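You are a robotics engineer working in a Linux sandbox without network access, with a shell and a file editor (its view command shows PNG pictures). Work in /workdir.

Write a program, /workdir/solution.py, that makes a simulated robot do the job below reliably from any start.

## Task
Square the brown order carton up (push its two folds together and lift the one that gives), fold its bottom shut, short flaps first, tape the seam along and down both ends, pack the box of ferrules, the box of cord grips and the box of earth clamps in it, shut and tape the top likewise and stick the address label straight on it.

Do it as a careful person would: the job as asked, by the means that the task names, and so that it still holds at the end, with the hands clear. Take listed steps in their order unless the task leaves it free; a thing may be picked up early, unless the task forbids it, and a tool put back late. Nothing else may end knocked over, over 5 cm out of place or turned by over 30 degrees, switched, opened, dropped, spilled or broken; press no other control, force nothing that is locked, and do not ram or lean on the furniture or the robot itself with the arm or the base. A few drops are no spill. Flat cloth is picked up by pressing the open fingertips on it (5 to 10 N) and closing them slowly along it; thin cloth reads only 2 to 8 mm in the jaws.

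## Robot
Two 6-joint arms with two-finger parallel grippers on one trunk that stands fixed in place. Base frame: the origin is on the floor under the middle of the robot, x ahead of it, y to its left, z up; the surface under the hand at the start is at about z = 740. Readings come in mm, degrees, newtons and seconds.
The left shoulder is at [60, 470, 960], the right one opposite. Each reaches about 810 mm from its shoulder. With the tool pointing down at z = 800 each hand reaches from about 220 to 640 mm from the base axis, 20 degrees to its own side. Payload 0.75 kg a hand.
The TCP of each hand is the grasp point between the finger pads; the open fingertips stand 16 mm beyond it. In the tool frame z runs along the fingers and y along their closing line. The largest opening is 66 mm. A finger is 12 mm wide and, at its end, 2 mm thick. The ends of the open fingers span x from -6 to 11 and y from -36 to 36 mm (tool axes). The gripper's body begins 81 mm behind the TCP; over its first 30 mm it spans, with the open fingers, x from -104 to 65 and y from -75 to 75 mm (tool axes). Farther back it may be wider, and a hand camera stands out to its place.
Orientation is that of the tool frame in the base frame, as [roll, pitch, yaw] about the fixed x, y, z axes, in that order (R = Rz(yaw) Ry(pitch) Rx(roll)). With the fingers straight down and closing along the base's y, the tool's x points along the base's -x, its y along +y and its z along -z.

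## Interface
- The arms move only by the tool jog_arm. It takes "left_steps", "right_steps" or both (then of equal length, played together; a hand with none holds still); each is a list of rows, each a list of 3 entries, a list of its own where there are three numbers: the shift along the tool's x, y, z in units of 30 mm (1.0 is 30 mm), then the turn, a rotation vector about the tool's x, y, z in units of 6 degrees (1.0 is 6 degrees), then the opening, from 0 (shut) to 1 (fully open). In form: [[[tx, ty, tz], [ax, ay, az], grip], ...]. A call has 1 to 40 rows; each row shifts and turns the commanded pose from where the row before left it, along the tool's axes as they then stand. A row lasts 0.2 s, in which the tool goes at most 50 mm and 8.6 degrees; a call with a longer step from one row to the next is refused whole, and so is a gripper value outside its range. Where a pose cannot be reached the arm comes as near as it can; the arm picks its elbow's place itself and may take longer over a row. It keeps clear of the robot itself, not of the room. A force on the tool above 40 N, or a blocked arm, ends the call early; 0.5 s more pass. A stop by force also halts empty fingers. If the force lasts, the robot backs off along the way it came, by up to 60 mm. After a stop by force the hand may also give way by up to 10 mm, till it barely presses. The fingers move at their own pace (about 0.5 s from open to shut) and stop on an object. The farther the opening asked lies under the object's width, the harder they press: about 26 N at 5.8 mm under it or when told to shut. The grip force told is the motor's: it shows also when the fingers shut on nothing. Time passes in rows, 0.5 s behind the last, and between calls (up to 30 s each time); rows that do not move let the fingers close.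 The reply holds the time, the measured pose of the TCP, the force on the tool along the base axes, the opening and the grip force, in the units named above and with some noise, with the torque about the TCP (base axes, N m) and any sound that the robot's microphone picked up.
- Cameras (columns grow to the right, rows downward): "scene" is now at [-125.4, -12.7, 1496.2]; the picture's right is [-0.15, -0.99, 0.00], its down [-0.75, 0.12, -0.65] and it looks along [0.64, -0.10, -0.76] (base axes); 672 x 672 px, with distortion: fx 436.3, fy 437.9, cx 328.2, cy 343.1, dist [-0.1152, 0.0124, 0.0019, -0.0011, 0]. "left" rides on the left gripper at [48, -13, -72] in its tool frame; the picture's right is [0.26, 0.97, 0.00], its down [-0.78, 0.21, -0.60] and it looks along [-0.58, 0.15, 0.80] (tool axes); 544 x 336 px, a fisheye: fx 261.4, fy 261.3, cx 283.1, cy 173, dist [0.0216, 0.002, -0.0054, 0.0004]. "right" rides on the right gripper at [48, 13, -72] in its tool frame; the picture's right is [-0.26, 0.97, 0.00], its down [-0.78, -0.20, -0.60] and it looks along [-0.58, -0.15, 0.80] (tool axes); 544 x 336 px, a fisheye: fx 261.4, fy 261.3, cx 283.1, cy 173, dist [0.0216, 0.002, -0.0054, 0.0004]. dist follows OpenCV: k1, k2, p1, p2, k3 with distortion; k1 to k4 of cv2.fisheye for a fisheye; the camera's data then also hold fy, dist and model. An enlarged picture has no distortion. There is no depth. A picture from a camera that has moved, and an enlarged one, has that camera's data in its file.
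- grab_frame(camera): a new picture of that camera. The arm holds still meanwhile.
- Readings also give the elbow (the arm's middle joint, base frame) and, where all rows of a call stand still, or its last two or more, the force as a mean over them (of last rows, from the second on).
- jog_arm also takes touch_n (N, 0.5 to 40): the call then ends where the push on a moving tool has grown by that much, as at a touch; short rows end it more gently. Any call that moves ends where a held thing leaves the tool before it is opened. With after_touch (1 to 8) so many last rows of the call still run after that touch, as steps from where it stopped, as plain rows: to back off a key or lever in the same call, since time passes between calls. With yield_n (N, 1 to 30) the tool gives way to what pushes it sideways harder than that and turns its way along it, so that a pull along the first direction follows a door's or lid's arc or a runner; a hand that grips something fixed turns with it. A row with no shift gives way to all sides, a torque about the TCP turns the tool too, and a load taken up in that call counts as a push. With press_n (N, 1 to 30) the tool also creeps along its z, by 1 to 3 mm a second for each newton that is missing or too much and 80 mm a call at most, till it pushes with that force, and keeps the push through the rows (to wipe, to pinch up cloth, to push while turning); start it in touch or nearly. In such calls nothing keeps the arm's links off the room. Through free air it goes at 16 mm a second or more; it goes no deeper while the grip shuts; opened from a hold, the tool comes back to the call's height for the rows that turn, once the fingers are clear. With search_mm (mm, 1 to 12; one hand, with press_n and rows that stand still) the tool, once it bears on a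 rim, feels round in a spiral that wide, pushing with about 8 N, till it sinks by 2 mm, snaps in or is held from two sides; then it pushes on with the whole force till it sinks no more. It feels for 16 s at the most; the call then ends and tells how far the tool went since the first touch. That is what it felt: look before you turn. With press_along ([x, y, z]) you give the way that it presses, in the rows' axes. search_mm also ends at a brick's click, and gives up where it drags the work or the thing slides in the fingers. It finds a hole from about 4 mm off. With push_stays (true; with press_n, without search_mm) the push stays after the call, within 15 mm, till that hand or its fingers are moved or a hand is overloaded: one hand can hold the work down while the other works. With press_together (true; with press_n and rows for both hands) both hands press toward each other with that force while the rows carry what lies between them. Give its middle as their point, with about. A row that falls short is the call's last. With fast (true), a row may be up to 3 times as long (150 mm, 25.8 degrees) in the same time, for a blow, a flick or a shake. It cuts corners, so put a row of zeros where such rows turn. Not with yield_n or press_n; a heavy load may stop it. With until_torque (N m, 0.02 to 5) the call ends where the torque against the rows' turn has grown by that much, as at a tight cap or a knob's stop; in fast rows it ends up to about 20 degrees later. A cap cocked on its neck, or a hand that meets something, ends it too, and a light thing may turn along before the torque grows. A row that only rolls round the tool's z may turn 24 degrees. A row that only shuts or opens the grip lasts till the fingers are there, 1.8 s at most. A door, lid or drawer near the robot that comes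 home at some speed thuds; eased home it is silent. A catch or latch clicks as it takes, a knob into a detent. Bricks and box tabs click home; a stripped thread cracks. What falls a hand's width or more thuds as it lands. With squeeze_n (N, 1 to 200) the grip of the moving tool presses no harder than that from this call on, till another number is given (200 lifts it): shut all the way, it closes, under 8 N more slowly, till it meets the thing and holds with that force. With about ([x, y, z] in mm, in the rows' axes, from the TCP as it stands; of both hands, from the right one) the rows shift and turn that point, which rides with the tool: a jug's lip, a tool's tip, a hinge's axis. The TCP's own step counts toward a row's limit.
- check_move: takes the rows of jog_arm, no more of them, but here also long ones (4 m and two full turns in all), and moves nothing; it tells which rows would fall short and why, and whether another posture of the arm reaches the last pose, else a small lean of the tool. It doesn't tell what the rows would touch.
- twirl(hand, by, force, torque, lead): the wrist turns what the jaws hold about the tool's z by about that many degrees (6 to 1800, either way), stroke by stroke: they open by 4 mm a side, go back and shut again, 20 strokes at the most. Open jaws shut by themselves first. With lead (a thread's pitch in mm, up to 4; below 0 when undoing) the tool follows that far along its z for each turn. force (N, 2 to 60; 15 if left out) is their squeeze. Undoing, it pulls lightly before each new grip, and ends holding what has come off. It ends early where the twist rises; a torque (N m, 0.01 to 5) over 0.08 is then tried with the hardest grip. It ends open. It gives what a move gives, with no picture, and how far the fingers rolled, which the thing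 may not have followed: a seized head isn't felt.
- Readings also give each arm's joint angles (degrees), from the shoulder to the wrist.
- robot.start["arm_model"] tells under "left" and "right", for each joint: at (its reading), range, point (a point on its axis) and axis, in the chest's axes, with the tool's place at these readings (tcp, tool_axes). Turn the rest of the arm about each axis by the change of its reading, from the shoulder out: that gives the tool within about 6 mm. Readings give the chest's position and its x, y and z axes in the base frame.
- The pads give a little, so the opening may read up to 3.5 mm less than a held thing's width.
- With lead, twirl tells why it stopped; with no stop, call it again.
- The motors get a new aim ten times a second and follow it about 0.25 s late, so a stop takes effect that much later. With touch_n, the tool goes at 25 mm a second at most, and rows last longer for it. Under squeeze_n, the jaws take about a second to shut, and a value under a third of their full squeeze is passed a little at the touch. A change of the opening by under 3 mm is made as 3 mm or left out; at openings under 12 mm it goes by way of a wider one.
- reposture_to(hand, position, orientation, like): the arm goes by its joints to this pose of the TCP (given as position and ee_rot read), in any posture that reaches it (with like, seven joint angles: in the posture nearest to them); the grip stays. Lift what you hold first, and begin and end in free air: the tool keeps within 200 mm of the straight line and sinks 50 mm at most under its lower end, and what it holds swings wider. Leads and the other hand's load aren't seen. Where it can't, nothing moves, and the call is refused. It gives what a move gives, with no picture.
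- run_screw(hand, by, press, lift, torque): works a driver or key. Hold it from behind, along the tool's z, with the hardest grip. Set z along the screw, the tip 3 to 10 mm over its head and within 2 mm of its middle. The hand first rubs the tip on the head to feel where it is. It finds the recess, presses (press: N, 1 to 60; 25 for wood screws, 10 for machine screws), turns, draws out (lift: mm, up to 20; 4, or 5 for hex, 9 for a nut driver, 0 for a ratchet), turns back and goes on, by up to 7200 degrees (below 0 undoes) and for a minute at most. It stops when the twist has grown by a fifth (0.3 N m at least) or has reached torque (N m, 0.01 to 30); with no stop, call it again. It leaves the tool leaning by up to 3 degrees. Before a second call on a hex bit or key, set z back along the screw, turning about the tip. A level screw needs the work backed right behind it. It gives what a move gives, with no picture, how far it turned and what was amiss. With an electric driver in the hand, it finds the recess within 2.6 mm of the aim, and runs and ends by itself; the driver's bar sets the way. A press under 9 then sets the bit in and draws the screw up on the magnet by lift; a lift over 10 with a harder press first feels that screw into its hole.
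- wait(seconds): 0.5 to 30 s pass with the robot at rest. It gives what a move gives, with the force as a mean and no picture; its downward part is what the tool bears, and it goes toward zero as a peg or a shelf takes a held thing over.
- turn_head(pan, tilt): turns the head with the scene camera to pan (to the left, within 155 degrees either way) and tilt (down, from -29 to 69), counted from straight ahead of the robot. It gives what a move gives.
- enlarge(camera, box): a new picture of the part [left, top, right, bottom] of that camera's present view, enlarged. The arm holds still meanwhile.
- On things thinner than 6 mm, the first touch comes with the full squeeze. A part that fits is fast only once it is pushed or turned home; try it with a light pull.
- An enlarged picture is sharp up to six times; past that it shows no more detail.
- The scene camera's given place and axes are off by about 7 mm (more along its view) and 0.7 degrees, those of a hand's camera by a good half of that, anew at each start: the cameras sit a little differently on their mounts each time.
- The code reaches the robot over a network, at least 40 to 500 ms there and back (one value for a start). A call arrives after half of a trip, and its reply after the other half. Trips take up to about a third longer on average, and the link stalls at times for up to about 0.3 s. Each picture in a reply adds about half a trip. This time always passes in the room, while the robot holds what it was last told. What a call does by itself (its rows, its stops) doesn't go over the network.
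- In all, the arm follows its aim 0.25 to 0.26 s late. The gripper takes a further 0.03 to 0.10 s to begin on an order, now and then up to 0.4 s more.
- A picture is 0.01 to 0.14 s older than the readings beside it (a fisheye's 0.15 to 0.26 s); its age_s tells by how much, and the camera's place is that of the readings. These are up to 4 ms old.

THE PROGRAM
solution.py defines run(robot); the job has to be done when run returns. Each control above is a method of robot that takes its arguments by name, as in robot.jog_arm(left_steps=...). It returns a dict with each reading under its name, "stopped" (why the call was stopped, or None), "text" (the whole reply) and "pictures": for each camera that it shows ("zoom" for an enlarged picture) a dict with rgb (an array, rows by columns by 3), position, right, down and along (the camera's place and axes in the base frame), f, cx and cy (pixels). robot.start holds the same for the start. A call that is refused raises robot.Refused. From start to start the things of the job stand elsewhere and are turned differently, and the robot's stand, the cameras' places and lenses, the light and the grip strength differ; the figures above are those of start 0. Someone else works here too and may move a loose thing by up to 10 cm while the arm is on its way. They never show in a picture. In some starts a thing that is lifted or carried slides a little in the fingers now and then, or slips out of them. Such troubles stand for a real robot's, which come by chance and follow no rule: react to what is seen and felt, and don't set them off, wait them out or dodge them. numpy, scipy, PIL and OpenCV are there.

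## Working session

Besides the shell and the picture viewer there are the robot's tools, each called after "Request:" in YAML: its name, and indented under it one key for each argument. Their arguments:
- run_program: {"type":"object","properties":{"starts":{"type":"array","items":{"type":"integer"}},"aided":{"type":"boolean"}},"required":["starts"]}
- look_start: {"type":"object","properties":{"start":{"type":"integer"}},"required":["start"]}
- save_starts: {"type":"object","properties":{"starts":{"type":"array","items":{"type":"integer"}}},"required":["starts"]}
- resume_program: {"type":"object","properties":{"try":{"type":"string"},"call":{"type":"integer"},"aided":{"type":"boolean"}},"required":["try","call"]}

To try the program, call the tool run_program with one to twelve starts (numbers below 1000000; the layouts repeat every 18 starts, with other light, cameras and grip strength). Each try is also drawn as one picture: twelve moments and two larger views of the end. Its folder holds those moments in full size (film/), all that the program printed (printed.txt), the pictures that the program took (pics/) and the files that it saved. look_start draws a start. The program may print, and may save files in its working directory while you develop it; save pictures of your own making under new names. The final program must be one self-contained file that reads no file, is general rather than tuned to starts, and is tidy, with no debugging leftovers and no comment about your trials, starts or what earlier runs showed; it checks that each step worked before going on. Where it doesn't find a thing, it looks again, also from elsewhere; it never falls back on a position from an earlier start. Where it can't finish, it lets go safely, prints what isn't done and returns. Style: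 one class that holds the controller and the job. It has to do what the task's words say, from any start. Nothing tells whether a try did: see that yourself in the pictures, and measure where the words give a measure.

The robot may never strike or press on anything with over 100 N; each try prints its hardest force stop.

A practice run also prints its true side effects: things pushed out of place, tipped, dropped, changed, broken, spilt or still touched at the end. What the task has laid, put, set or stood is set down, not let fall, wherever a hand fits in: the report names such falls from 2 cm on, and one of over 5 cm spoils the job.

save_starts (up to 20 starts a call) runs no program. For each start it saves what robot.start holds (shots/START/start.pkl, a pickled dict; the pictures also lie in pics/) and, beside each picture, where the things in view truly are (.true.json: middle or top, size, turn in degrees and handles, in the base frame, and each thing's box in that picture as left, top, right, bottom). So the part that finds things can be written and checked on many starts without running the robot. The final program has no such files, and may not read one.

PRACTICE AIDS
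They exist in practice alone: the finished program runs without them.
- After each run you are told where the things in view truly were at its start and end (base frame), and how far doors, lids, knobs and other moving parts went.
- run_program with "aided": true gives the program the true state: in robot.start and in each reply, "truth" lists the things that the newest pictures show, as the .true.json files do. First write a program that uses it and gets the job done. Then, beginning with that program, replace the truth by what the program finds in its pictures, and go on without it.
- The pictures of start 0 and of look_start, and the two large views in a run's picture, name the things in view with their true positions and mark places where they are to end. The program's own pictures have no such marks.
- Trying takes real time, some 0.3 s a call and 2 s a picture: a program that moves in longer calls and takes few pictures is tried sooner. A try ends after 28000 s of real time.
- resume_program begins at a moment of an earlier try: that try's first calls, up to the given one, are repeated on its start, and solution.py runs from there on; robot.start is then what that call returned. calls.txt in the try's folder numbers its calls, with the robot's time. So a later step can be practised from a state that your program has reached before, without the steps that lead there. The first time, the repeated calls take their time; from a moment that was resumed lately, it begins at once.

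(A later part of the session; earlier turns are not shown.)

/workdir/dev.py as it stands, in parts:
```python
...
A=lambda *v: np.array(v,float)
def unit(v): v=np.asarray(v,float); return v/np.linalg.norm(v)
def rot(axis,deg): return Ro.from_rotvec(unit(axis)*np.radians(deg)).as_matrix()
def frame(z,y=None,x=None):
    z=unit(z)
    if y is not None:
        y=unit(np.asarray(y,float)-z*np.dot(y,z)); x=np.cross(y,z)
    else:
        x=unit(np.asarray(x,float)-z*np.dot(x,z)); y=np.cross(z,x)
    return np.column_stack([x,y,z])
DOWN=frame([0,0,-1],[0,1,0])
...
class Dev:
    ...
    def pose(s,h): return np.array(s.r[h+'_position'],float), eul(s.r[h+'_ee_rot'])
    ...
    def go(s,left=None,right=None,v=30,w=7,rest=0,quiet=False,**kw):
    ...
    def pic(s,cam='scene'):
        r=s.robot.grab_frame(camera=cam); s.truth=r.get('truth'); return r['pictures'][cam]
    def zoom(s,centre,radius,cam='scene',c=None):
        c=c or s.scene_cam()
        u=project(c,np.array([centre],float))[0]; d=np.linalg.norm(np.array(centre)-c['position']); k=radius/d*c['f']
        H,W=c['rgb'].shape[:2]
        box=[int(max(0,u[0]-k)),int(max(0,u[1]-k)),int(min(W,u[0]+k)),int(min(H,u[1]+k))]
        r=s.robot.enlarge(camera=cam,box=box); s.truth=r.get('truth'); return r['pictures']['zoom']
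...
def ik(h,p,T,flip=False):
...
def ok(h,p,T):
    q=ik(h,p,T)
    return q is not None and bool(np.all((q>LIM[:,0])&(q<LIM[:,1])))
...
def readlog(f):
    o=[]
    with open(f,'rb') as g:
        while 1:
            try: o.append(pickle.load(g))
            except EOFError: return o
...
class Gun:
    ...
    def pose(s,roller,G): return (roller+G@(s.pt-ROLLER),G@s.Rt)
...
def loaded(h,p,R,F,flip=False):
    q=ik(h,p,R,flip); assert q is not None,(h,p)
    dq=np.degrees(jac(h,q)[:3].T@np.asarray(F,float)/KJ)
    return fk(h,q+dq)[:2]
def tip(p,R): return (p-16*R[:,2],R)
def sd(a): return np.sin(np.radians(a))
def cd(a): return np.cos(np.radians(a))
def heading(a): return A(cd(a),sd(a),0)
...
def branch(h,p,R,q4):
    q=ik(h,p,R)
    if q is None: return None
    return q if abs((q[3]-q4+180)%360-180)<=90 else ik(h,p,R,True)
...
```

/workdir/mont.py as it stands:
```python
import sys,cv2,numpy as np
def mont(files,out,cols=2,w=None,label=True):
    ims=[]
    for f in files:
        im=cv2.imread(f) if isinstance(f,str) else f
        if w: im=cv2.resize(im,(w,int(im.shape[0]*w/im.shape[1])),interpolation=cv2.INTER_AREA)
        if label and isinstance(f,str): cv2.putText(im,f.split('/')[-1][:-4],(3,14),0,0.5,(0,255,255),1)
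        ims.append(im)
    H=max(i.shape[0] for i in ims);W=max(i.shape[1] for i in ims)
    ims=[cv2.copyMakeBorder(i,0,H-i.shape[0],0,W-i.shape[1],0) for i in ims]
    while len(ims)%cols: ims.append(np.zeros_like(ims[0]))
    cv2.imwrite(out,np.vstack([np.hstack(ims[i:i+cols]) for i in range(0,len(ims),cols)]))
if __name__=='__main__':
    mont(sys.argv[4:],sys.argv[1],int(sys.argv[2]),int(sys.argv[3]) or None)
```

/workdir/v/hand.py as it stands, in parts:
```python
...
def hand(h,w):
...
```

View /workdir/v/m.png

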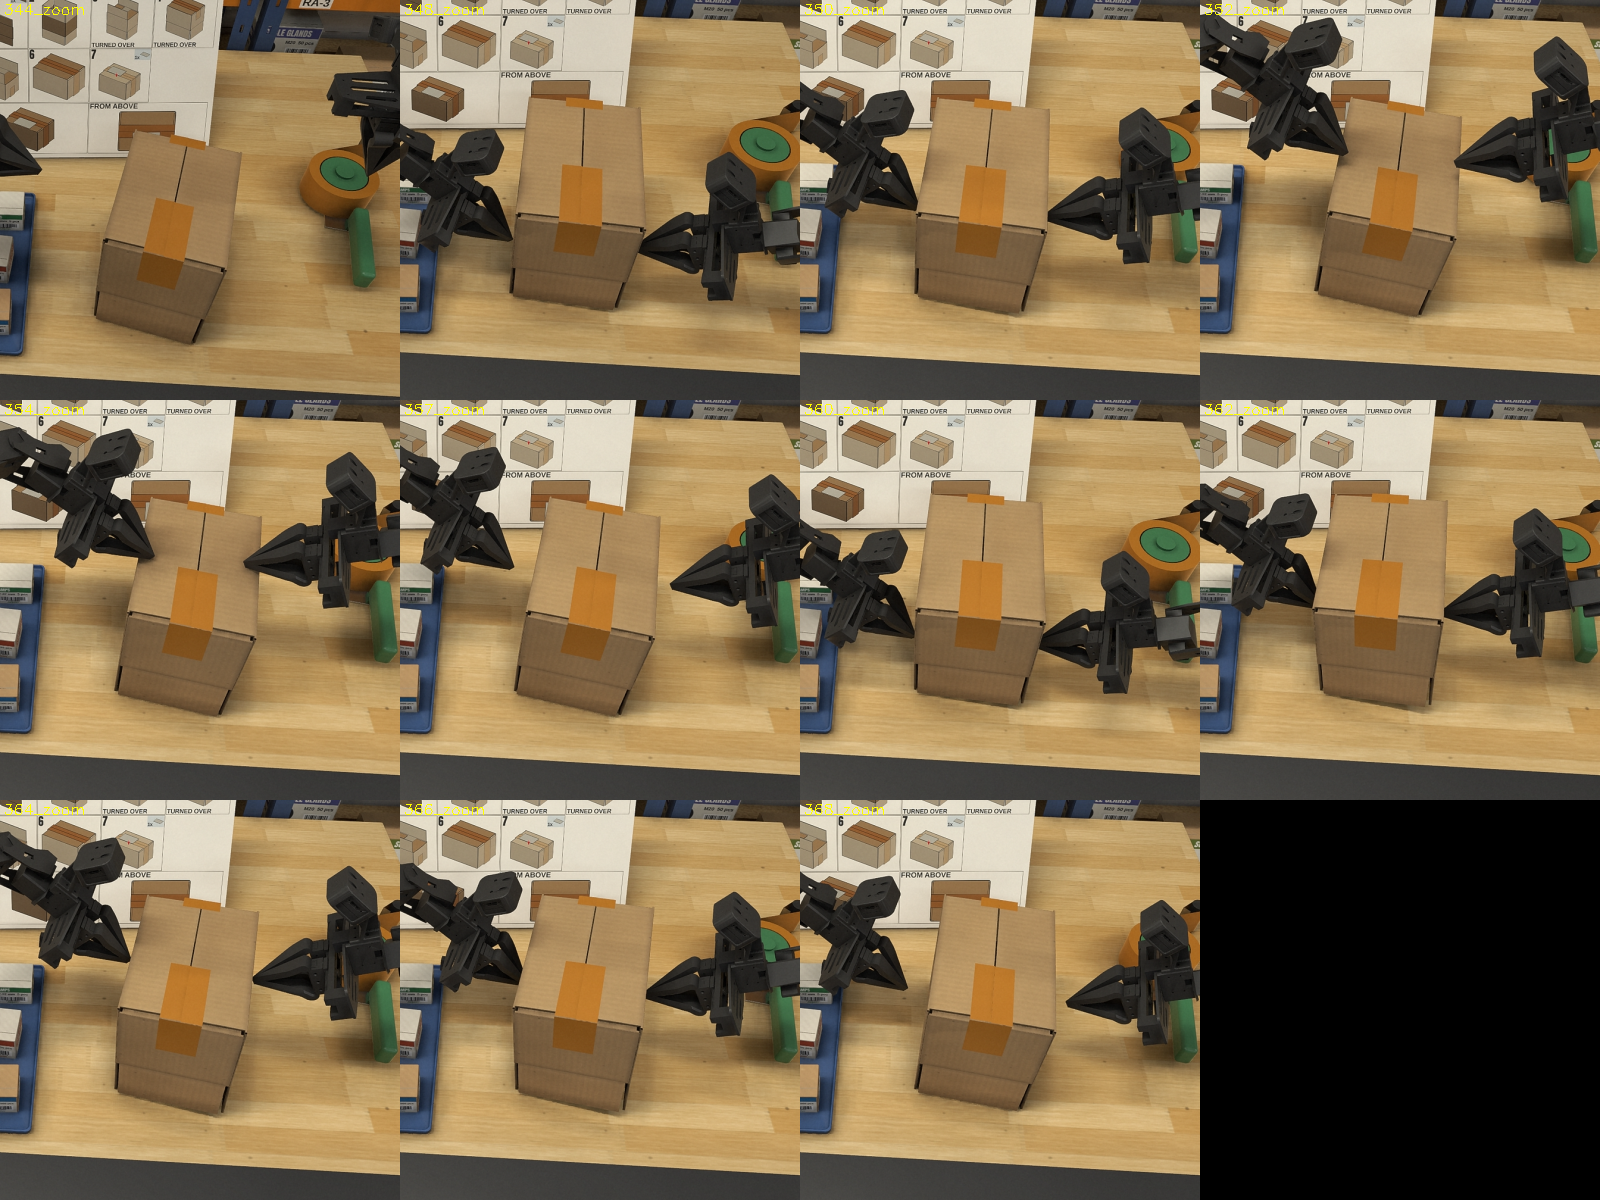

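```bash
cd /workdir; head -14 runs/071_start3/printed.txt | cut -c1-200; cat v/an.py; python3 - <<'E'
import sys; sys.path.insert(0,'/workdir')
from dev import *
for run in ('070','071'):
  for cmd,r in readlog(f'runs/{run}_start3/log.pkl'):
    o=[]
    for h in ('left','right'):
        q=np.delete(r[h+'_joint angles'],2); qc=branch(h,*cmd[h],q[3]); o.append(q-qc)
    print(run,round(r['clock']),*o)
E
```

```text
state restored (0.3000000000000256, '491.2_47_396.pkl')
t492 R p [ 389.7 -351.   999.5] err [-0.3 -1.  -0.5] [0.1 0.2 0.1] F [1.1 0.  2.2] w 0.0 17.3 q [ 20   0 102   0  78  20]
t492 r err [-0.3 -1.  -0.5] F [1.1 0.  2.2] w 0.0   C theta 88.9 ([412.0, -73.0, 866.0], 167.0, 90) {'front B': 90.3, 'back B': 88.8, 'right B': 90.3, 'left B': 90.1, 'front T': 1.9}
t505 L p [353.3 -41.  860.3] err [11.8 12.1 -1.6] [0.7 0.1 1.4] F [-6.4 15.   2.4] w 0.0 15.4 q [  46   40   86   77   46 -111]
t505 R p [ 315.1 -217.2  855.6] err [  1.5 -10.   -6.2] [-1.   0.7 -1.3] F [ -3.2 -10.5   2.4] w 0.0 17.3 q [  23   11  146  110   45 -154]
   C theta 88.9 ([413.0, -63.0, 866.0], 175.0, 88) {'right B': 90.3, 'back B': 88.8, 'front B': 90.3, 'left B': 90.0}
t509 L p [376.6 -45.7 893.3] err [ 11.8  13.6 -18.1] [1.7 1.2 1.5] F [-0.2  7.6 -4. ] w 0.0 15.5 q [ 45  40  79  68  50 -99]
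t509 R p [ 334.1 -221.1  898.9] err [ -2.8  -8.3 -12.7] [-1.3  1.6 -1. ] F [-0.5 -4.7 -4.6] w 0.0 17.2 q [  20    4  141   93   44 -134]
   C theta 88.9 ([413.0, -71.0, 866.0], 171.0, 86) {'back B': 88.7, 'front B': 90.3, 'right B': 90.2, 'left B': 90.0}
t513 L p [398.2 -68.7 971.1] err [-3.8  0.8  0.3] [-0.1  0.1 -0.1] F [-8.1  8.  -1.5] w 0.0 15.2 q [ 45  41  62  60  58 -85]
t513 R p [ 370.5 -222.4  959.2] err [ -4.2  -1.2 -11.9] [-0.8  1.8  0.1] F [-0.1  0.5 -5.1] w 0.0 17.4 q [  17    0  130   76   49 -114]
   C theta 88.9 ([415.0, -82.0, 866.0], 170.0, 90) {'back B': 88.7, 'front B': 90.3, 'right B': 90.1, 'left B': 89.9}
t517 L p [409.6 -78.5 954.7] err [-2.  -6.2 38.6] [-3.6 -1.   0.4] F [-4.6  4.8 18.5] w 0.0 15.4 q [ 44  45  61  65  55 -91]
t517 R p [ 388.9 -218.9  934.4] err [ 4.2  4.1 18.1] [ 2.  -1.4 -0.8] F [-4.4 -0.7 22. ] w 0.0 17.0 q [  16    6  130   87   49 -128]
import sys; sys.path.insert(0,'/workdir')
from dev import *
for run in sys.argv[1:]:
  print(run)
  for cmd,r in readlog(f'runs/{run}_start3/log.pkl'):
    p,R=cmd['right']; qm=np.delete(r['right_joint angles'],2); q=branch('right',p,R,qm[3])
    if q is None: continue
    Rm=eul(r['right_ee_rot']); h=[l for l in r['text'].split('\n') if 'heard' in l]
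    print('%.0f'%r['clock'],'dq',qm-q,'dp',A(*r['right_position'])-p,'dR',rv(Rm@R.T),'M',r['right_moment'],h)
070 498 [-0.1 -0.5 -0.  -0.6  0.1  1.1] [-0.1  0.9 -0.  -0.4  0.3  0.2]
070 501 [ 0.1 -0.6  0.5 -0.1 -0.3  0.5] [-0.2  0.3  0.4 -0.3 -0.2  0.3]
070 504 [-3.1 -0.5  1.   0.2 -0.2  0.8] [-1.9  0.2  0.9 -0.1  0.2 -0. ]
070 508 [-2.7  1.2  1.4  0.4 -0.5 -0.9] [-1.   1.2  1.1 -0.1 -0.2 -0.7]
070 513 [-2.8 -0.4  1.  -0.7 -0.1 -1.3] [-1.3  0.   1.1 -0.5 -0.6 -0.8]
070 518 [-2.9  0.   0.5 -1.1  0.4 -1.6] [-1.7  0.1  1.  -0.2 -0.5 -0.6]
070 520 [-2.9 -0.4  0.7 -1.2  0.5 -0.9] [-1.7  0.1  1.  -0.5 -0.3 -0.4]
070 522 [ 0.2  1.3  0.  -0.  -0.1  0. ] [ 0.2  1.3  0.1  0.3 -0.3  0.1]
071 500 [-0.1 -0.5  0.5  0.1  0.4  0.2] [ 0.3  0.7 -0.1 -0.4 -0.3  0.3]
071 502 [-0.1 -0.5  0.5 -0.2  0.4  0.4] [ 0.1  0.1  0.4 -0.5 -0.2  0.7]
071 505 [-1.6 -0.5  0.9 -0.7 -0.   0.2] [-1.5  0.3  0.7 -0.2 -0.7 -0.3]
071 509 [-1.7  1.2  0.9 -0.4  0.  -0. ] [-0.9  1.1  1.1 -0.1 -0.6 -0.5]
071 513 [ 0.2 -0.6  1.1  0.3 -0.4 -0.4] [ 0.1  1.1  0.7 -0.3 -0.2  0.2]
071 517 [ 0.3 -2.9 -0.1  2.1 -0.3 -0.1] [ 0.2 -1.8 -0.5  1.3  0.5  0.6]
071 520 [ 0.1  0.8 -0.5 -0.1  0.1  0. ] [ 0.3  0.6 -0.  -0.2 -0.1 -0.2]
071 524 [ 0.   0.8 -0.2 -0.1  0.4 -0.2] [ 0.1  0.  -0.2 -0.3 -0.5  0.2]
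071 527 [-1.6 -0.1  0.9 -0.3  0.2 -0.1] [-1.4 -0.1  1.  -0.2 -0.7 -0.3]
071 531 [-1.7  1.4  1.  -0.2 -0.3 -0.2] [-0.8  0.9  1.2  0.4 -0.4 -0.7]
071 534 [-2.3  0.1  0.5 -0.7  0.1  0.1] [-1.2  1.1  1.3  0.3 -0.5 -0.8]
071 538 [-2.2  0.2  0.3 -1.2  0.4  0.6] [-1.1 -0.2  0.8 -0.8 -0.6  0.5]
071 542 [ 0.3  1.4 -0.6 -0.1  0.2  0.5] [ 0.2  0.8  0.  -0.4 -0.1  0.8]
```

```bash
cd /workdir; cat > solution.py <<'E'
import sys; sys.path.insert(0,'/workdir')
from dev import *
def run(robot):
    d=Dev(robot); d.sync('right',A(390,-350,1000),DOWN)
    for tau,roll,g in ((4,0,0),(4,0,.3),(17,0,0),(25,90,0)):
        C,a,b=d.stand(740,show=False)
        def at(h,P,gap,F):
            s=1 if h=='left' else -1
            R=frame(-s*b*cd(tau)-Z*sd(tau),x=-Z)@rot(Z,roll); p,R=tip(P+s*(76+gap)*b+(15*Z if s>0 else 0),R); return loaded(h,p,R,-s*b*F)+(g,)
        def both(P,gap=-4,F=6): return {h:at(h,P,gap,F) for h in ('left','right')}
        P=C+135*Z
        d.goq(**both(P+30*Z,40,0),rest=1,quiet=True)
        d.go(**both(P,15,0),v=15,rest=2,quiet=True)
        d.go(**both(P),v=4,rest=2,quiet=True)
        d.go(**both(P+40*Z),v=6,rest=2,quiet=True); d.zoom(A(380,-150,860),250); print(tau,roll,g,end=''); d.carton()
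        d.go(**both(P-10*Z),v=6,rest=1,quiet=True)
        d.go(**both(P,40,0),v=8,rest=1,quiet=True)
E
```

```text
(no output)
```

Request:
resume_program:
  try: "069_start3"
  call: 272
  aided: true

```text
start 3: the program ran to its end; ended at 570 s after 35 calls; force stops 0; side effects: none; picture: runs/072_start3/film.png
truly, at the start (base frame, mm): brown order carton middle [385.0, -100.0, 742.0], turned -75.0 degrees; box of ferrules middle [299.0, 115.0, 765.0], turned -87.0 degrees; brown order carton inside top [337.0, -113.0, 813.0], turned -75.0 degrees; box of cord grips middle [391.0, 115.0, 766.0], turned -94.0 degrees; box of earth clamps middle [483.0, 115.0, 764.0], turned -88.0 degrees; address label middle [470.0, 266.0, 815.0], turned -87.0 degrees; order tray middle [391.0, 115.0, 745.0], turned -90.0 degrees; brown order carton left bottom flap middle [293.0, -93.0, 748.0], turned to 0.0 degrees (shut 90.0, open 0.0); brown order carton front bottom flap middle [297.0, -124.0, 742.0], turned to 0.0 degrees (shut 90.0, open 0.0); brown order carton left wall middle [377.0, -71.0, 748.0], turned to 2.0 degrees (shut 90.0, open 0.0); label feeder middle [503.0, 268.0, 777.0], turned -87.0 degrees; brown order carton left top flap middle [462.0, -48.0, 748.0], turned to 0.0 degrees (shut 90.0, open 0.0); brown order carton back bottom flap middle [333.0, -259.0, 751.0], turned to 0.0 degrees (shut 90.0, open 0.0); brown order carton front top flap middle [473.0, -76.0, 742.0], turned to 0.0 degrees (shut 90.0, open 0.0); brown order carton back wall middle [421.0, -235.0, 751.0], turned to 178.0 degrees (shut 90.0, open 0.0); brown order carton back top flap middle [510.0, -211.0, 751.0], turned to 0.0 degrees (shut 90.0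, open 0.0)
truly, at the end (base frame, mm): brown order carton middle [412.0, -97.0, 866.0], turned 173.0 degrees; box of ferrules middle [299.0, 115.0, 765.0], turned -87.0 degrees; brown order carton inside top [403.0, -169.0, 916.0], turned 173.0 degrees; box of cord grips middle [391.0, 115.0, 766.0], turned -94.0 degrees; box of earth clamps middle [483.0, 115.0, 764.0], turned -88.0 degrees; address label middle [470.0, 266.0, 815.0], turned -87.0 degrees; brown order carton back wall middle [391.0, -240.0, 866.0], turned to 91.2 degrees (shut 90.0, open 0.0); brown order carton back bottom flap middle [396.0, -204.0, 923.0], turned to 88.5 degrees (shut 90.0, open 0.0); brown order carton front bottom flap middle [408.0, -133.0, 922.0], turned to 90.0 degrees (shut 90.0, open 0.0); brown order carton front top flap middle [412.0, -98.0, 775.0], turned to 0.3 degrees (shut 90.0, open 0.0); brown order carton back top flap middle [391.0, -240.0, 775.0], turned to -0.2 degrees (shut 90.0, open 0.0); brown order carton left bottom flap middle [467.0, -176.0, 918.0], turned to 89.7 degrees (shut 90.0, open 0.0); brown order carton right bottom flap middle [336.0, -161.0, 918.0], turned to 89.9 degrees (shut 90.0, open 0.0); brown order carton right wall middle [301.0, -156.0, 866.0], turned to 88.8 degrees (shut 90.0, open 0.0); brown order carton left wall middle [503.0, -181.0, 866.0], turned to 88.8 degrees (shut 90.0, open 0.0); brown order carton right top flap middle [301.0, -156.0, 779.0], turned to -0.0 degrees (shut 90.0, open 0.0)
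truly, parts that move: brown order carton left bottom flap turns from 90 (shut) to 0 (open) degrees: 0 at the start, 0 to 90.1 on the way, 89.7 at the end; brown order carton front bottom flap turns from 90 (shut) to 0 (open) degrees: 0 at the start, 0 to 90.3 on the way, 90 at the end; brown order carton left wall turns from 90 (shut) to 0 (open) degrees: 2 at the start, 2 to 88.9 on the way, 88.8 at the end; brown order carton left top flap turns from 90 (shut) to 0 (open) degrees: 0 at the start, 0 to 0 on the way, 0 at the end; brown order carton back bottom flap turns from 90 (shut) to 0 (open) degrees: 0 at the start, 0 to 88.8 on the way, 88.5 at the end; brown order carton front top flap turns from 90 (shut) to 0 (open) degrees: 0 at the start, -1.2 to 2 on the way, 0.3 at the end; brown order carton back wall turns from 90 (shut) to 0 (open) degrees: 178 at the start, 91.1 to 178 on the way, 91.2 at the end; brown order carton back top flap turns from 90 (shut) to 0 (open) degrees: 0 at the start, -0.7 to 0.6 on the way, -0.2 at the end
state restored (0.3000000000000256, '491.2_47_396.pkl')
t492 R p [ 389.7 -351.   999.5] err [-0.3 -1.  -0.5] [0.1 0.2 0.1] F [1.1 0.  2.2] w 0.0 17.3 q [ 20   0 102   0  78  20]
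   C theta 88.9 ([412.0, -73.0, 866.0], 167.0, 90) {'front B': 90.3, 'back B': 88.8, 'right B': 90.3, 'left B': 90.1, 'front T': 1.9}
4 0 0   C theta 88.8 ([420.0, -83.0, 886.0], 169.0, 84) {'back B': 88.7, 'front B': 90.3, 'right B': 90.2, 'left B': 90.0}
   C theta 88.8 ([416.0, -82.0, 866.0], 169.0, 90) {'back B': 88.7, 'front B': 90.3, 'right B': 90.2, 'left B': 89.9}
4 0 0.3   C theta 88.8 ([426.0, -91.0, 883.0], 169.0, 82) {'back B': 88.7, 'front B': 90.2, 'front T': -1.2, 'right B': 90.1, 'left B': 89.9}
   C theta 88.8 ([421.0, -91.0, 866.0], 168.0, 90) {'back B': 88.6, 'front B': 90.2, 'right B': 90.1, 'left B': 89.9}
17 0 0   C theta 88.8 ([411.0, -99.0, 868.0], 175.0, 76) {'front B': 90.1, 'back B': 88.6, 'left B': 89.8, 'right B': 90.0}
   C theta 88.8 ([414.0, -95.0, 866.0], 173.0, 90) {'back B': 88.6, 'front T': 1.1, 'front B': 90.1, 'right B': 89.9, 'left B': 89.8}
25 90 0   C theta 88.8 ([413.0, -98.0, 866.0], 173.0, 88) {'back B': 88.5, 'front B': 90.1, 'right B': 89.9, 'left B': 89.7}
```

```bash
cd /workdir
cat > solution.py <<'E'
import sys; sys.path.insert(0,'/workdir')
from dev import *
def run(robot):
    d=Dev(robot); d.sync('right',A(390,-350,1000),DOWN)
    C,a,b=d.stand(740,show=False)
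    def at(h,P,gap,F,ph):
        s=1 if h=='left' else -1
        R=rot(b,ph)@frame(-s*b,x=-Z); p,R=tip(P+s*(76+gap)*b+(15*Z if s>0 else 0),R); return loaded(h,p,R,-s*b*F+Z*F*.15)+(0,)
    def both(P,ph=0,gap=-4,F=6): return {h:at(h,P,gap,F,ph) for h in ('left','right')}
    def look(): d.zoom(A(380,-150,860),250); d.carton()
    for P,h1,h2,dx in ((C-55*a+125*Z,215,158,55),(C-65*a+122*Z,190,127,70)):
        d.goq(**both(P+30*Z,0,40,0),rest=1,quiet=True)
        d.go(**both(P,0,15,0),v=15,rest=2,quiet=True)
        d.go(**both(P),v=4,rest=2,quiet=True)
        Q=P*A(1,1,0)+740*Z
        d.go(**both(Q+(h1-20)*Z+dx/2*a,40),v=6,w=4,rest=2); look()
        d.go(**both(Q+h1*Z+dx*a,90),v=6,w=4,rest=3); look()
        d.go(**both(Q+(h2-3)*Z+dx*a,90),v=6,rest=2,quiet=True); look()
        d.go(**both(Q+h2*Z+dx*a,90,40,0),v=6,rest=1,quiet=True); look()
E
python3 - <<'E'
import sys; sys.path.insert(0,'/workdir')
from dev import *
C=A(396,-143,865); a=heading(-13); b=np.cross(Z,a); P=C-55*a
for h,s in (('left',1),('right',-1)):
  for ph in (0,45,90):
    R=rot(b,ph)@frame(-s*b,x=-Z); print(ik(h,*tip(P+ph*Z+s*(73.5)*b,R)))
E
```

```text
[  42.5   53.1   86.2  113.2   71.2 -143.2]
[ 42.5  46.7  88.3 111.8  69.6 -94. ]
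[ 42.5  40.9  89.1 110.   67.8 -43.9]
[ 14.8  36.6 143.8 117.8  90.2 179.6]
[  14.8   24.9  146.6  117.6   86.1 -127.5]
[ 14.8  13.2 147.7 116.5  81.2 -73. ]
```

```bash
cd /workdir; sed -i 's/R=rot(b,ph)@frame/R=rot(b,ph+20)@frame/' solution.py
```

```text
(no output)
```

Request:
resume_program:
  try: "069_start3"
  call: 272
  aided: true

```text
start 3: the program ran to its end; ended at 547 s after 25 calls; force stops 1, the hardest at 40 N; side effects: none; picture: runs/073_start3/film.png
truly, at the start (base frame, mm): brown order carton middle [385.0, -100.0, 742.0], turned -75.0 degrees; box of ferrules middle [299.0, 115.0, 765.0], turned -87.0 degrees; brown order carton inside top [337.0, -113.0, 813.0], turned -75.0 degrees; box of cord grips middle [391.0, 115.0, 766.0], turned -94.0 degrees; box of earth clamps middle [483.0, 115.0, 764.0], turned -88.0 degrees; address label middle [470.0, 266.0, 815.0], turned -87.0 degrees; order tray middle [391.0, 115.0, 745.0], turned -90.0 degrees; brown order carton left bottom flap middle [293.0, -93.0, 748.0], turned to 0.0 degrees (shut 90.0, open 0.0); brown order carton front bottom flap middle [297.0, -124.0, 742.0], turned to 0.0 degrees (shut 90.0, open 0.0); brown order carton left wall middle [377.0, -71.0, 748.0], turned to 2.0 degrees (shut 90.0, open 0.0); label feeder middle [503.0, 268.0, 777.0], turned -87.0 degrees; brown order carton left top flap middle [462.0, -48.0, 748.0], turned to 0.0 degrees (shut 90.0, open 0.0); brown order carton back bottom flap middle [333.0, -259.0, 751.0], turned to 0.0 degrees (shut 90.0, open 0.0); brown order carton front top flap middle [473.0, -76.0, 742.0], turned to 0.0 degrees (shut 90.0, open 0.0); brown order carton back wall middle [421.0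, -235.0, 751.0], turned to 178.0 degrees (shut 90.0, open 0.0); brown order carton back top flap middle [510.0, -211.0, 751.0], turned to 0.0 degrees (shut 90.0, open 0.0)
truly, at the end (base frame, mm): brown order carton middle [512.0, -79.0, 866.0], turned 157.0 degrees; box of ferrules middle [299.0, 115.0, 765.0], turned -87.0 degrees; brown order carton inside top [484.0, -146.0, 915.0], turned 157.0 degrees; box of cord grips middle [391.0, 115.0, 766.0], turned -94.0 degrees; box of earth clamps middle [483.0, 115.0, 764.0], turned -88.0 degrees; address label middle [470.0, 266.0, 815.0], turned -87.0 degrees; brown order carton right wall middle [389.0, -105.0, 865.0], turned to 88.7 degrees (shut 90.0, open 0.0); brown order carton back wall middle [454.0, -210.0, 864.0], turned to 91.3 degrees (shut 90.0, open 0.0); brown order carton right bottom flap middle [421.0, -120.0, 917.0], turned to 89.7 degrees (shut 90.0, open 0.0); brown order carton right top flap middle [390.0, -104.0, 778.0], turned to -0.0 degrees (shut 90.0, open 0.0); brown order carton front bottom flap middle [498.0, -113.0, 921.0], turned to 90.1 degrees (shut 90.0, open 0.0); brown order carton back top flap middle [451.0, -218.0, 774.0], turned to -17.1 degrees (shut 90.0, open 0.0); brown order carton back bottom flap middle [467.0, -178.0, 921.0], turned to 88.5 degrees (shut 90.0, open 0.0); brown order carton front top flap middle [512.0, -78.0, 775.0], turned to 1.4 degrees (shut 90.0, open 0.0); order tray middle [391.0, 115.0, 745.0], turned -90.0 degrees; brown order carton left bottom flap middle [544.0, -170.0, 917.0], turned to 89.7 degrees (shut 90.0, open 0.0)
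truly, parts that move: brown order carton left bottom flap turns from 90 (shut) to 0 (open) degrees: 0 at the start, 0 to 90.1 on the way, 89.7 at the end; brown order carton front bottom flap turns from 90 (shut) to 0 (open) degrees: 0 at the start, 0 to 90.3 on the way, 90.1 at the end; brown order carton left wall turns from 90 (shut) to 0 (open) degrees: 2 at the start, 2 to 88.9 on the way, 88.7 at the end; brown order carton left top flap turns from 90 (shut) to 0 (open) degrees: 0 at the start, 0 to 1.4 on the way, 1.4 at the end; brown order carton back bottom flap turns from 90 (shut) to 0 (open) degrees: 0 at the start, 0 to 88.8 on the way, 88.5 at the end; brown order carton front top flap turns from 90 (shut) to 0 (open) degrees: 0 at the start, 0 to 1.9 on the way, 1.4 at the end; brown order carton back wall turns from 90 (shut) to 0 (open) degrees: 178 at the start, 91.1 to 178 on the way, 91.3 at the end; brown order carton back top flap turns from 90 (shut) to 0 (open) degrees: 0 at the start, -17.1 to 0 on the way, -17.1 at the end
.3 -1.  -0.5] [0.1 0.2 0.1] F [1.1 0.  2.2] w 0.0 17.3 q [ 20   0 102   0  78  20]
   C theta 88.9 ([412.0, -73.0, 866.0], 167.0, 90) {'front B': 90.3, 'back B': 88.8, 'right B': 90.3, 'left B': 90.1, 'front T': 1.9}
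t509 L p [395.  -43.7 931.4] err [ 23.7  19.6 -22.8] [1.9 1.8 2.5] F [ 2.2 11.4 -6.7] w 0.0 15.5 q [ 40  47  82 107  68 -70]
t509 R p [ 353.  -229.4  927.9] err [  6.  -12.4  -9.5] [-0.2  1.9 -2.6] F [ -2.4 -10.7  -4.4] w 0.0 17.2 q [  11   22  143  115   83 -104]
   C theta 88.8 ([445.0, -95.0, 886.0], 161.0, 77) {'back B': 88.7, 'right B': 90.2, 'front B': 90.3}
t513 L p [420.3 -51.9 971.1] err [23.9 19.  -2.9] [0.5 0.2 2.6] F [-5.3 17.2  0.1] w 0.0 15.2 q [ 39  47  73 104  67 -13]
t513 R p [ 384.1 -241.   946.2] err [ 11.  -18.8 -11.3] [-0.3  1.7 -3.6] F [ -1.3 -12.2  -5.7] w 0.0 17.4 q [  8  19 138 111  81 -47]
   C theta 88.8 ([456.0, -101.0, 896.0], 159.0, 80) {'back B': 88.7, 'right B': 90.0, 'front B': 90.3}
   C theta 88.7 ([466.0, -93.0, 885.0], 168.0, 86) {'back B': 88.7, 'right B': 89.9, 'front B': 90.2, 'front T': 1.6, 'left B': 89.9}
   C theta 88.7 ([445.0, -92.0, 866.0], 167.0, 90) {'back B': 88.6, 'front B': 90.2, 'right B': 89.9, 'left B': 89.9}
t534 L p [364.5 -63.3 914.5] err [ -4.7  -0.6 -14.9] [ 1.3  1.3 -0.3] F [ 0.1 -1.  -4.9] w 0.0 15.6 q [ 44  49  82 109  68 -73]
t534 R p [ 339.2 -215.7  902.4] err [-5.5  0.8 -9.9] [-0.7  1.6  0.2] F [-3.  -0.6 -5. ] w 0.0 17.8 q [  14   27  142  115   85 -110]
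   C theta 88.7 ([468.0, -89.0, 867.0], 161.0, 90) {'right B': 89.8, 'back B': 88.6, 'front B': 90.2, 'left B': 89.8}
t538 L p [395.5 -74.2 949.4] err [-5.6 -1.8  0.2] [ 0.   0.1 -0.2] F [-8.   6.5  1.8] w 0.0 15.4 q [ 42  50  72 105  68 -15]
t538 R p [ 372.4 -223.3  920.4] err [ -5.5  -0.2 -12. ] [-0.4  1.9  0.1] F [ 0.4 -0.9 -4.9] w 0.0 17.3 q [ 11  25 136 111  83 -52]
   C theta 88.7 ([494.0, -100.0, 866.0], 157.0, 90) {'right B': 89.8, 'back B': 88.6, 'front B': 90.1, 'left B': 89.8}
   ! stops so far: 1, the hardest at 40 N | stopped in row 10 (right hand): the force on the tool passed its limit at 40 N (the readings are from after the stop); the commanded pose is now the measured one
   C theta 88.7 ([502.0, -102.0, 866.0], 156.0, 90) {'right B': 89.8, 'back B': 88.5, 'front B': 90.1, 'left B': 89.8, 'back T': -1.6, 'front T': 1.9}
   ! stops so far: 1, the hardest at 40 N
   C theta 88.7 ([512.0, -79.0, 866.0], 157.0, 91) {'right B': 89.7, 'front B': 90.1, 'back T': -17.1, 'back B': 88.5, 'front T': 1.4, 'left B': 89.7}
```

```bash
cd /workdir; python3 mont.py v/m.png 4 400 $(ls runs/073_start3/pics/*zoom.png | tail -8)
```

```text
(no output)
```

View /workdir/v/m.png

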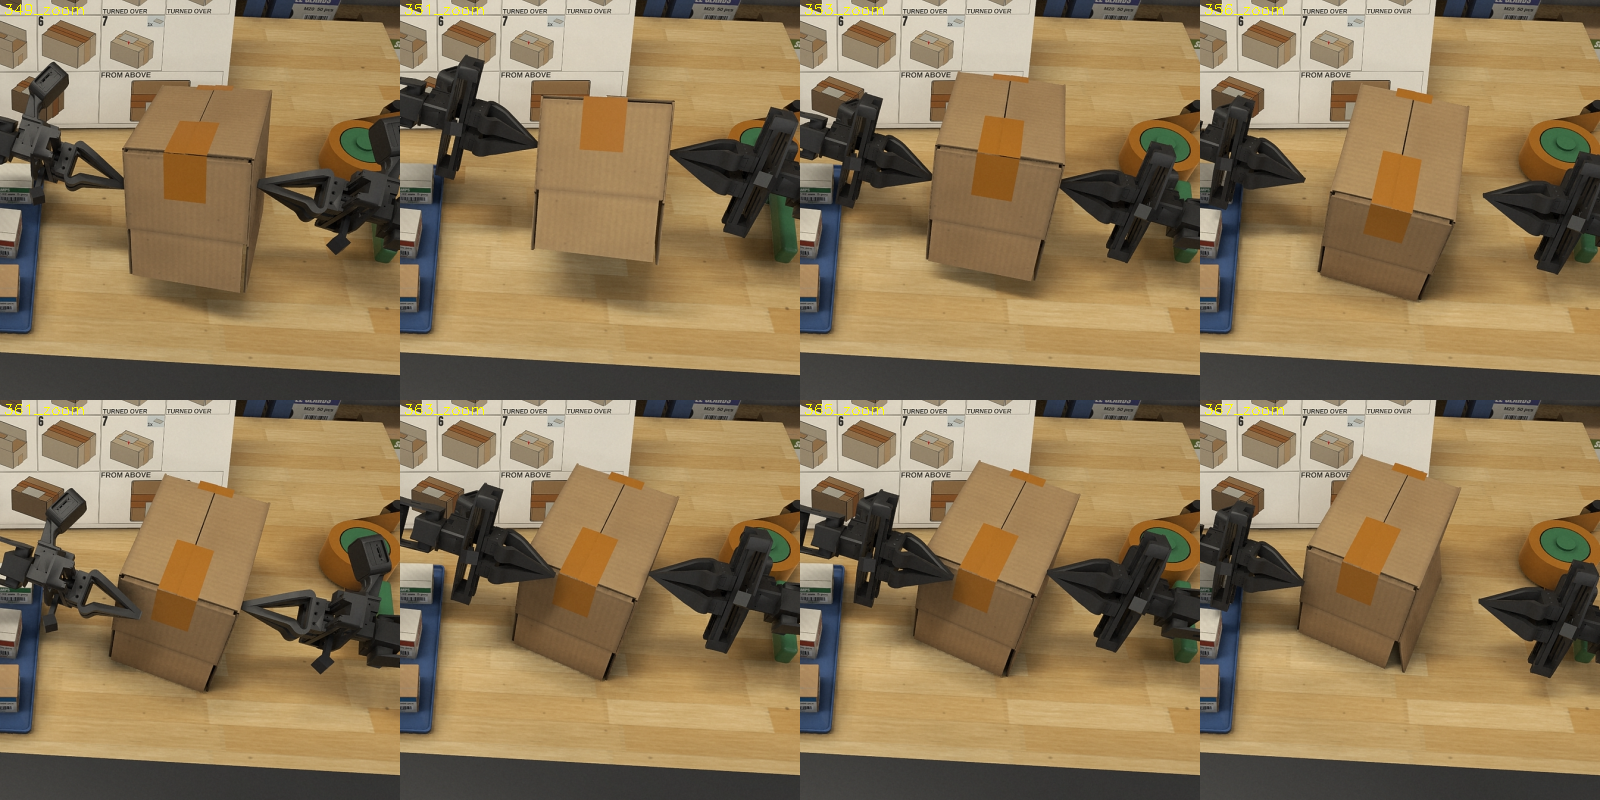

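```bash
cd /workdir; cat > solution.py <<'E'
import sys; sys.path.insert(0,'/workdir')
from dev import *
def run(robot):
    d=Dev(robot); d.sync('right',A(390,-350,1000),DOWN)
    def look():
        d.zoom(A(380,-150,860),250); th,c,T=d.carton()
        f=A(*c['centre']); k=T.get('back wall')
        if k is None or 'centre' not in k: return
        k=A(*k['centre']); b=unit((f-k)*A(1,1,0)); print('     C',(f+k)/2,'inside',T.get('inside',{}).get('top')); return (f+k)/2*A(1,1,0)+740*Z,np.cross(b,Z),b
    def at(h,P,gap,F,ph):
        s=1 if h=='left' else -1
        R=rot(b,ph+20)@frame(-s*b,x=-Z); p,R=tip(P+s*(76+gap)*b+(15*Z if s>0 else 0),R); return loaded(h,p,R,-s*b*F+Z*F*.15)+(0,)
    def both(P,ph=0,gap=-4,F=6): return {h:at(h,P,gap,F,ph) for h in ('left','right')}
    for back,h0,h1,h2,dx in ((55,125,255,158,40),(62,122,230,127,50)):
        C,a,b=look(); P=C-back*a+h0*Z
        d.goq(**both(P+30*Z,0,40,0),rest=1,quiet=True)
        d.go(**both(P,0,15,0),v=15,rest=2,quiet=True)
        d.go(**both(P),v=4,rest=2,quiet=True)
        Q=C-back*a
        d.go(**both(Q+(h1-30)*Z+dx/2*a,40),v=6,w=4,rest=2,quiet=True); look()
        d.go(**both(Q+h1*Z+dx*a,90),v=6,w=4,rest=3); look()
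        d.go(**both(Q+(h2-3)*Z+dx*a,90),v=6,rest=2,quiet=True); look()
        d.go(**both(Q+h2*Z+dx*a,90,40,0),v=6,rest=1,quiet=True)
    look()
E
```

```text
(no output)
```

Request:
resume_program:
  try: "069_start3"
  call: 272
  aided: true

```text
start 3: the program ran to its end; ended at 551 s after 25 calls; force stops 0; side effects: none; picture: runs/074_start3/film.png
truly, at the start (base frame, mm): brown order carton middle [385.0, -100.0, 742.0], turned -75.0 degrees; box of ferrules middle [299.0, 115.0, 765.0], turned -87.0 degrees; brown order carton inside top [337.0, -113.0, 813.0], turned -75.0 degrees; box of cord grips middle [391.0, 115.0, 766.0], turned -94.0 degrees; box of earth clamps middle [483.0, 115.0, 764.0], turned -88.0 degrees; address label middle [470.0, 266.0, 815.0], turned -87.0 degrees; order tray middle [391.0, 115.0, 745.0], turned -90.0 degrees; brown order carton left bottom flap middle [293.0, -93.0, 748.0], turned to 0.0 degrees (shut 90.0, open 0.0); brown order carton front bottom flap middle [297.0, -124.0, 742.0], turned to 0.0 degrees (shut 90.0, open 0.0); brown order carton left wall middle [377.0, -71.0, 748.0], turned to 2.0 degrees (shut 90.0, open 0.0); label feeder middle [503.0, 268.0, 777.0], turned -87.0 degrees; brown order carton left top flap middle [462.0, -48.0, 748.0], turned to 0.0 degrees (shut 90.0, open 0.0); brown order carton back bottom flap middle [333.0, -259.0, 751.0], turned to 0.0 degrees (shut 90.0, open 0.0); brown order carton front top flap middle [473.0, -76.0, 742.0], turned to 0.0 degrees (shut 90.0, open 0.0); brown order carton back wall middle [421.0, -235.0, 751.0], turned to 178.0 degrees (shut 90.0, open 0.0); brown order carton back top flap middle [510.0, -211.0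, 751.0], turned to 0.0 degrees (shut 90.0, open 0.0)
truly, at the end (base frame, mm): brown order carton middle [321.0, -88.0, 797.0], turned 4.0 degrees; box of ferrules middle [299.0, 115.0, 765.0], turned -87.0 degrees; box of cord grips middle [391.0, 116.0, 766.0], turned -95.0 degrees; box of earth clamps middle [483.0, 115.0, 764.0], turned -88.0 degrees; address label middle [470.0, 266.0, 815.0], turned -87.0 degrees; brown order carton back top flap middle [333.0, -228.0, 892.0], turned to 1.5 degrees (shut 90.0, open 0.0); brown order carton front top flap middle [321.0, -86.0, 889.0], turned to 1.4 degrees (shut 90.0, open 0.0); brown order carton back wall middle [333.0, -231.0, 801.0], turned to 91.3 degrees (shut 90.0, open 0.0); brown order carton right top flap middle [428.0, -150.0, 887.0], turned to -0.0 degrees (shut 90.0, open 0.0); brown order carton back bottom flap middle [331.0, -197.0, 744.0], turned to 88.5 degrees (shut 90.0, open 0.0); brown order carton front bottom flap middle [323.0, -125.0, 743.0], turned to 90.0 degrees (shut 90.0, open 0.0); brown order carton right wall middle [429.0, -153.0, 799.0], turned to 88.7 degrees (shut 90.0, open 0.0); brown order carton left top flap middle [226.0, -164.0, 887.0], turned to 1.2 degrees (shut 90.0, open 0.0); brown order carton right bottom flap middle [393.0, -157.0, 747.0], turned to 89.7 degrees (shut 90.0, open 0.0); brown order carton left wall middle [225.0, -166.0, 799.0], turned to 88.7 degrees (shut 90.0, open 0.0); order tray middle [391.0, 115.0, 745.0], turned -90.0 degrees
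truly, parts that move: brown order carton left bottom flap turns from 90 (shut) to 0 (open) degrees: 0 at the start, 0 to 90.1 on the way, 89.7 at the end; brown order carton front bottom flap turns from 90 (shut) to 0 (open) degrees: 0 at the start, 0 to 90.3 on the way, 90 at the end; brown order carton left wall turns from 90 (shut) to 0 (open) degrees: 2 at the start, 2 to 88.9 on the way, 88.7 at the end; brown order carton left top flap turns from 90 (shut) to 0 (open) degrees: 0 at the start, 0 to 1.3 on the way, 1.2 at the end; brown order carton back bottom flap turns from 90 (shut) to 0 (open) degrees: 0 at the start, 0 to 88.8 on the way, 88.5 at the end; brown order carton front top flap turns from 90 (shut) to 0 (open) degrees: 0 at the start, -0.7 to 14.3 on the way, 1.4 at the end; brown order carton back wall turns from 90 (shut) to 0 (open) degrees: 178 at the start, 91.1 to 178 on the way, 91.3 at the end; brown order carton back top flap turns from 90 (shut) to 0 (open) degrees: 0 at the start, -0.2 to 3.9 on the way, 1.5 at the end
state restored (0.3000000000000256, '491.2_47_396.pkl')
t492 R p [ 389.7 -351.   999.5] err [-0.3 -1.  -0.5] [0.1 0.2 0.1] F [1.1 0.  2.2] w 0.0 17.3 q [ 20   0 102   0  78  20]
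   C theta 88.9 ([412.0, -73.0, 866.0], 167.0, 90) {'front B': 90.3, 'back B': 88.8, 'right B': 90.3, 'left B': 90.1, 'front T': 1.9}
     C [ 394.5 -143.   866. ] inside [396.0, -143.0, 916.0]
   C theta 88.8 ([427.0, -96.0, 894.0], 154.0, 74) {'back B': 88.7, 'right B': 90.1, 'front B': 90.3}
     C [ 408.5 -162.5  914.5] inside [441.0, -160.0, 952.0]
t514 L p [406.7 -48.6 994.2] err [ 24.3  18.  -19.4] [1.7 1.4 2.6] F [ 4.  10.  -6.6] w 0.0 15.2 q [ 40  42  76 102  67  -9]
t514 R p [ 365.2 -234.8  988. ] err [  9.2 -16.   -9.8] [-0.5  1.7 -2.7] F [ -2.  -11.3  -3.2] w 0.0 17.4 q [ 10   8 141 112  77 -41]
   C theta 88.8 ([390.0, -103.0, 897.0], 97.0, 70) {'back B': 88.7, 'right B': 89.9, 'front B': 90.2, 'left B': 89.9}
     C [ 382.5 -170.   922.5] inside [432.0, -175.0, 925.0]
   C theta 88.8 ([392.0, -79.0, 843.0], 84.0, 87) {'back B': 88.6, 'front B': 90.2, 'right B': 89.9, 'left T': 1.3}
     C [ 383.  -150.   848.5] inside None
   C theta 88.8 ([381.0, -78.0, 844.0], -97.0, 91) {'front B': 90.2, 'back B': 88.6, 'right B': 89.9, 'left B': 89.9}
     C [ 371.5 -149.5  843.5] inside None
   C theta 88.7 ([377.0, -96.0, 850.0], 18.0, 75) {'front T': 13.6, 'back T': 1.7, 'back B': 88.6, 'right B': 89.8, 'left T': 1.3, 'front B': 90.1}
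     C [ 374.5 -165.   870.5] inside [414.0, -175.0, 842.0]
t542 L p [363.8 -63.9 965.9] err [  7.8   7.  -23.8] [2.1 1.7 1.1] F [-1.7  8.3 -7.4] w 0.0 15.4 q [ 45  39  89 114  61 -22]
t542 R p [ 348.2 -239.3  962.3] err [  3.6 -10.2  -9.6] [-0.5  1.8 -1.8] F [ 0.  -8.3 -2.7] w 0.0 17.3 q [  7  15 140 104  83 -44]
   C theta 88.7 ([327.0, -117.0, 857.0], 6.0, 67) {'front T': 14.3, 'back T': 1.8, 'back B': 88.5, 'right B': 89.8, 'left T': 1.3, 'front B': 90.1}
     C [ 333.5 -183.   885. ] inside None
   C theta 88.7 ([325.0, -95.0, 797.0], 6.0, 84) {'front T': 11.1, 'back T': 3.9, 'back B': 88.5, 'front B': 90.0, 'right B': 89.7, 'left T': 1.2, 'left B': 89.7}
     C [ 334.5 -166.   804. ] inside None
   C theta 88.7 ([321.0, -88.0, 797.0], 4.0, 89) {'back T': 1.5, 'front T': 1.4, 'back B': 88.5, 'front B': 90.0, 'left T': 1.2, 'right B': 89.7}
     C [ 327.  -159.5  799. ] inside None
```

```bash
cd /workdir; python3 mont.py v/m.png 4 400 $(ls runs/074_start3/pics/*zoom.png | tail -8)
```

```text
(no output)
```

View /workdir/v/m.png

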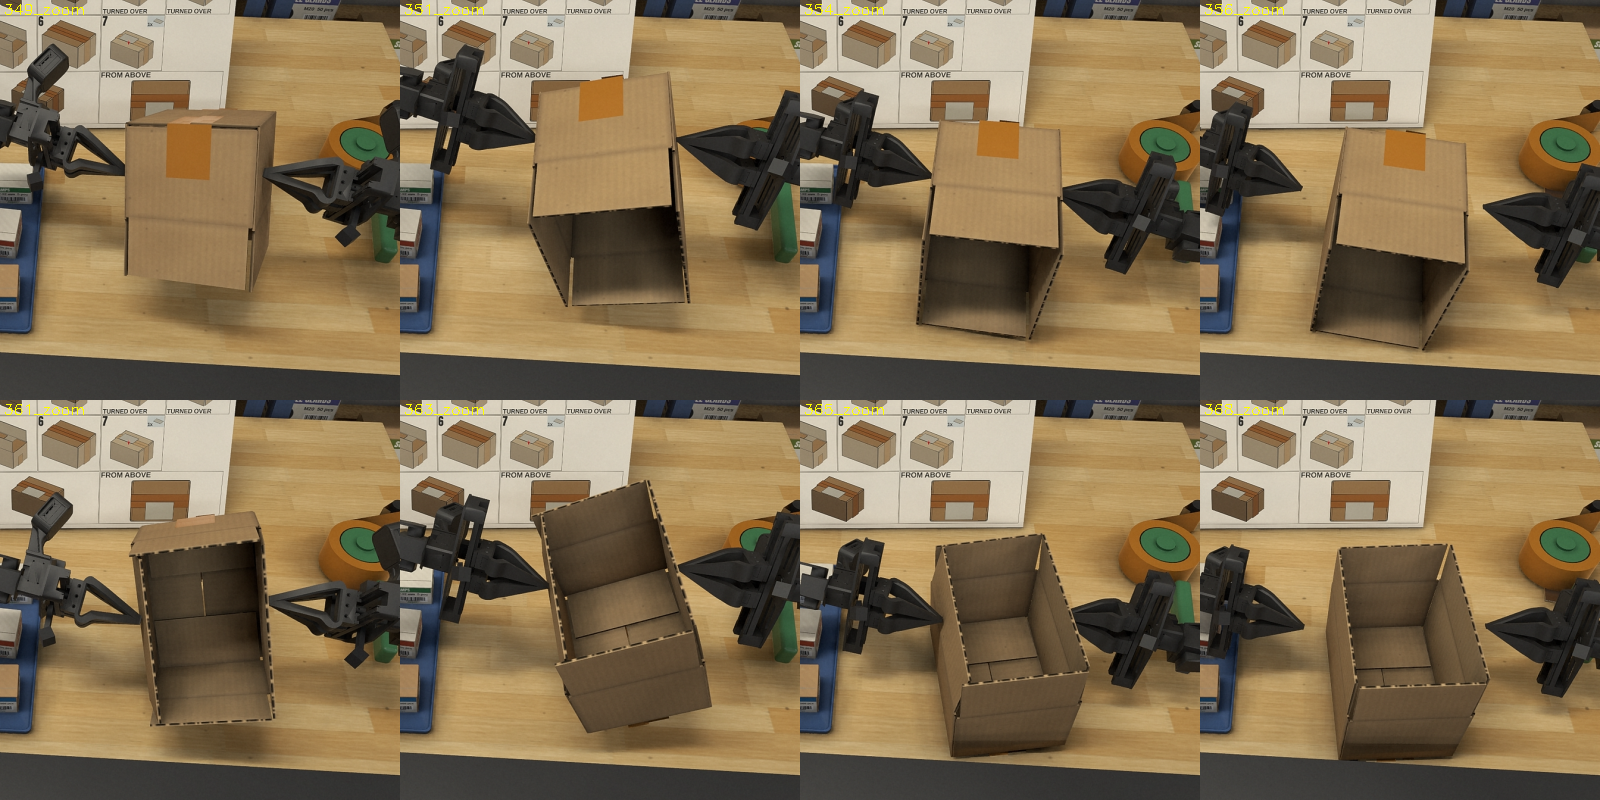

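```bash
cd /workdir
cat > solution.py <<'E'
import sys; sys.path.insert(0,'/workdir')
from dev import *
def run(robot):
    d=Dev(robot); c=d.pic(); o=[]
    P=A(330,-150,1080); al=unit(P-c['position']); rt=unit(np.cross(al,Z)); up=np.cross(rt,al)
    for R,g in ((frame(rt*-1,y=al),1),(frame(rt*-1,x=al),1),(frame(rt*-1,x=al),0),(frame(-up,x=al),.75)):
        p=P+100*R[:,2]
        if not ok('right',p,R): R=R@rot(Z,180)
        d.goq(right=(p,R,g),rest=3); z=d.zoom(P,140); o.append((z,d.pose('right'),d.r['right_grip_width']))
    pickle.dump(o,open('/workdir/v/hand.pkl','wb'))
E
```

```text
(no output)
```

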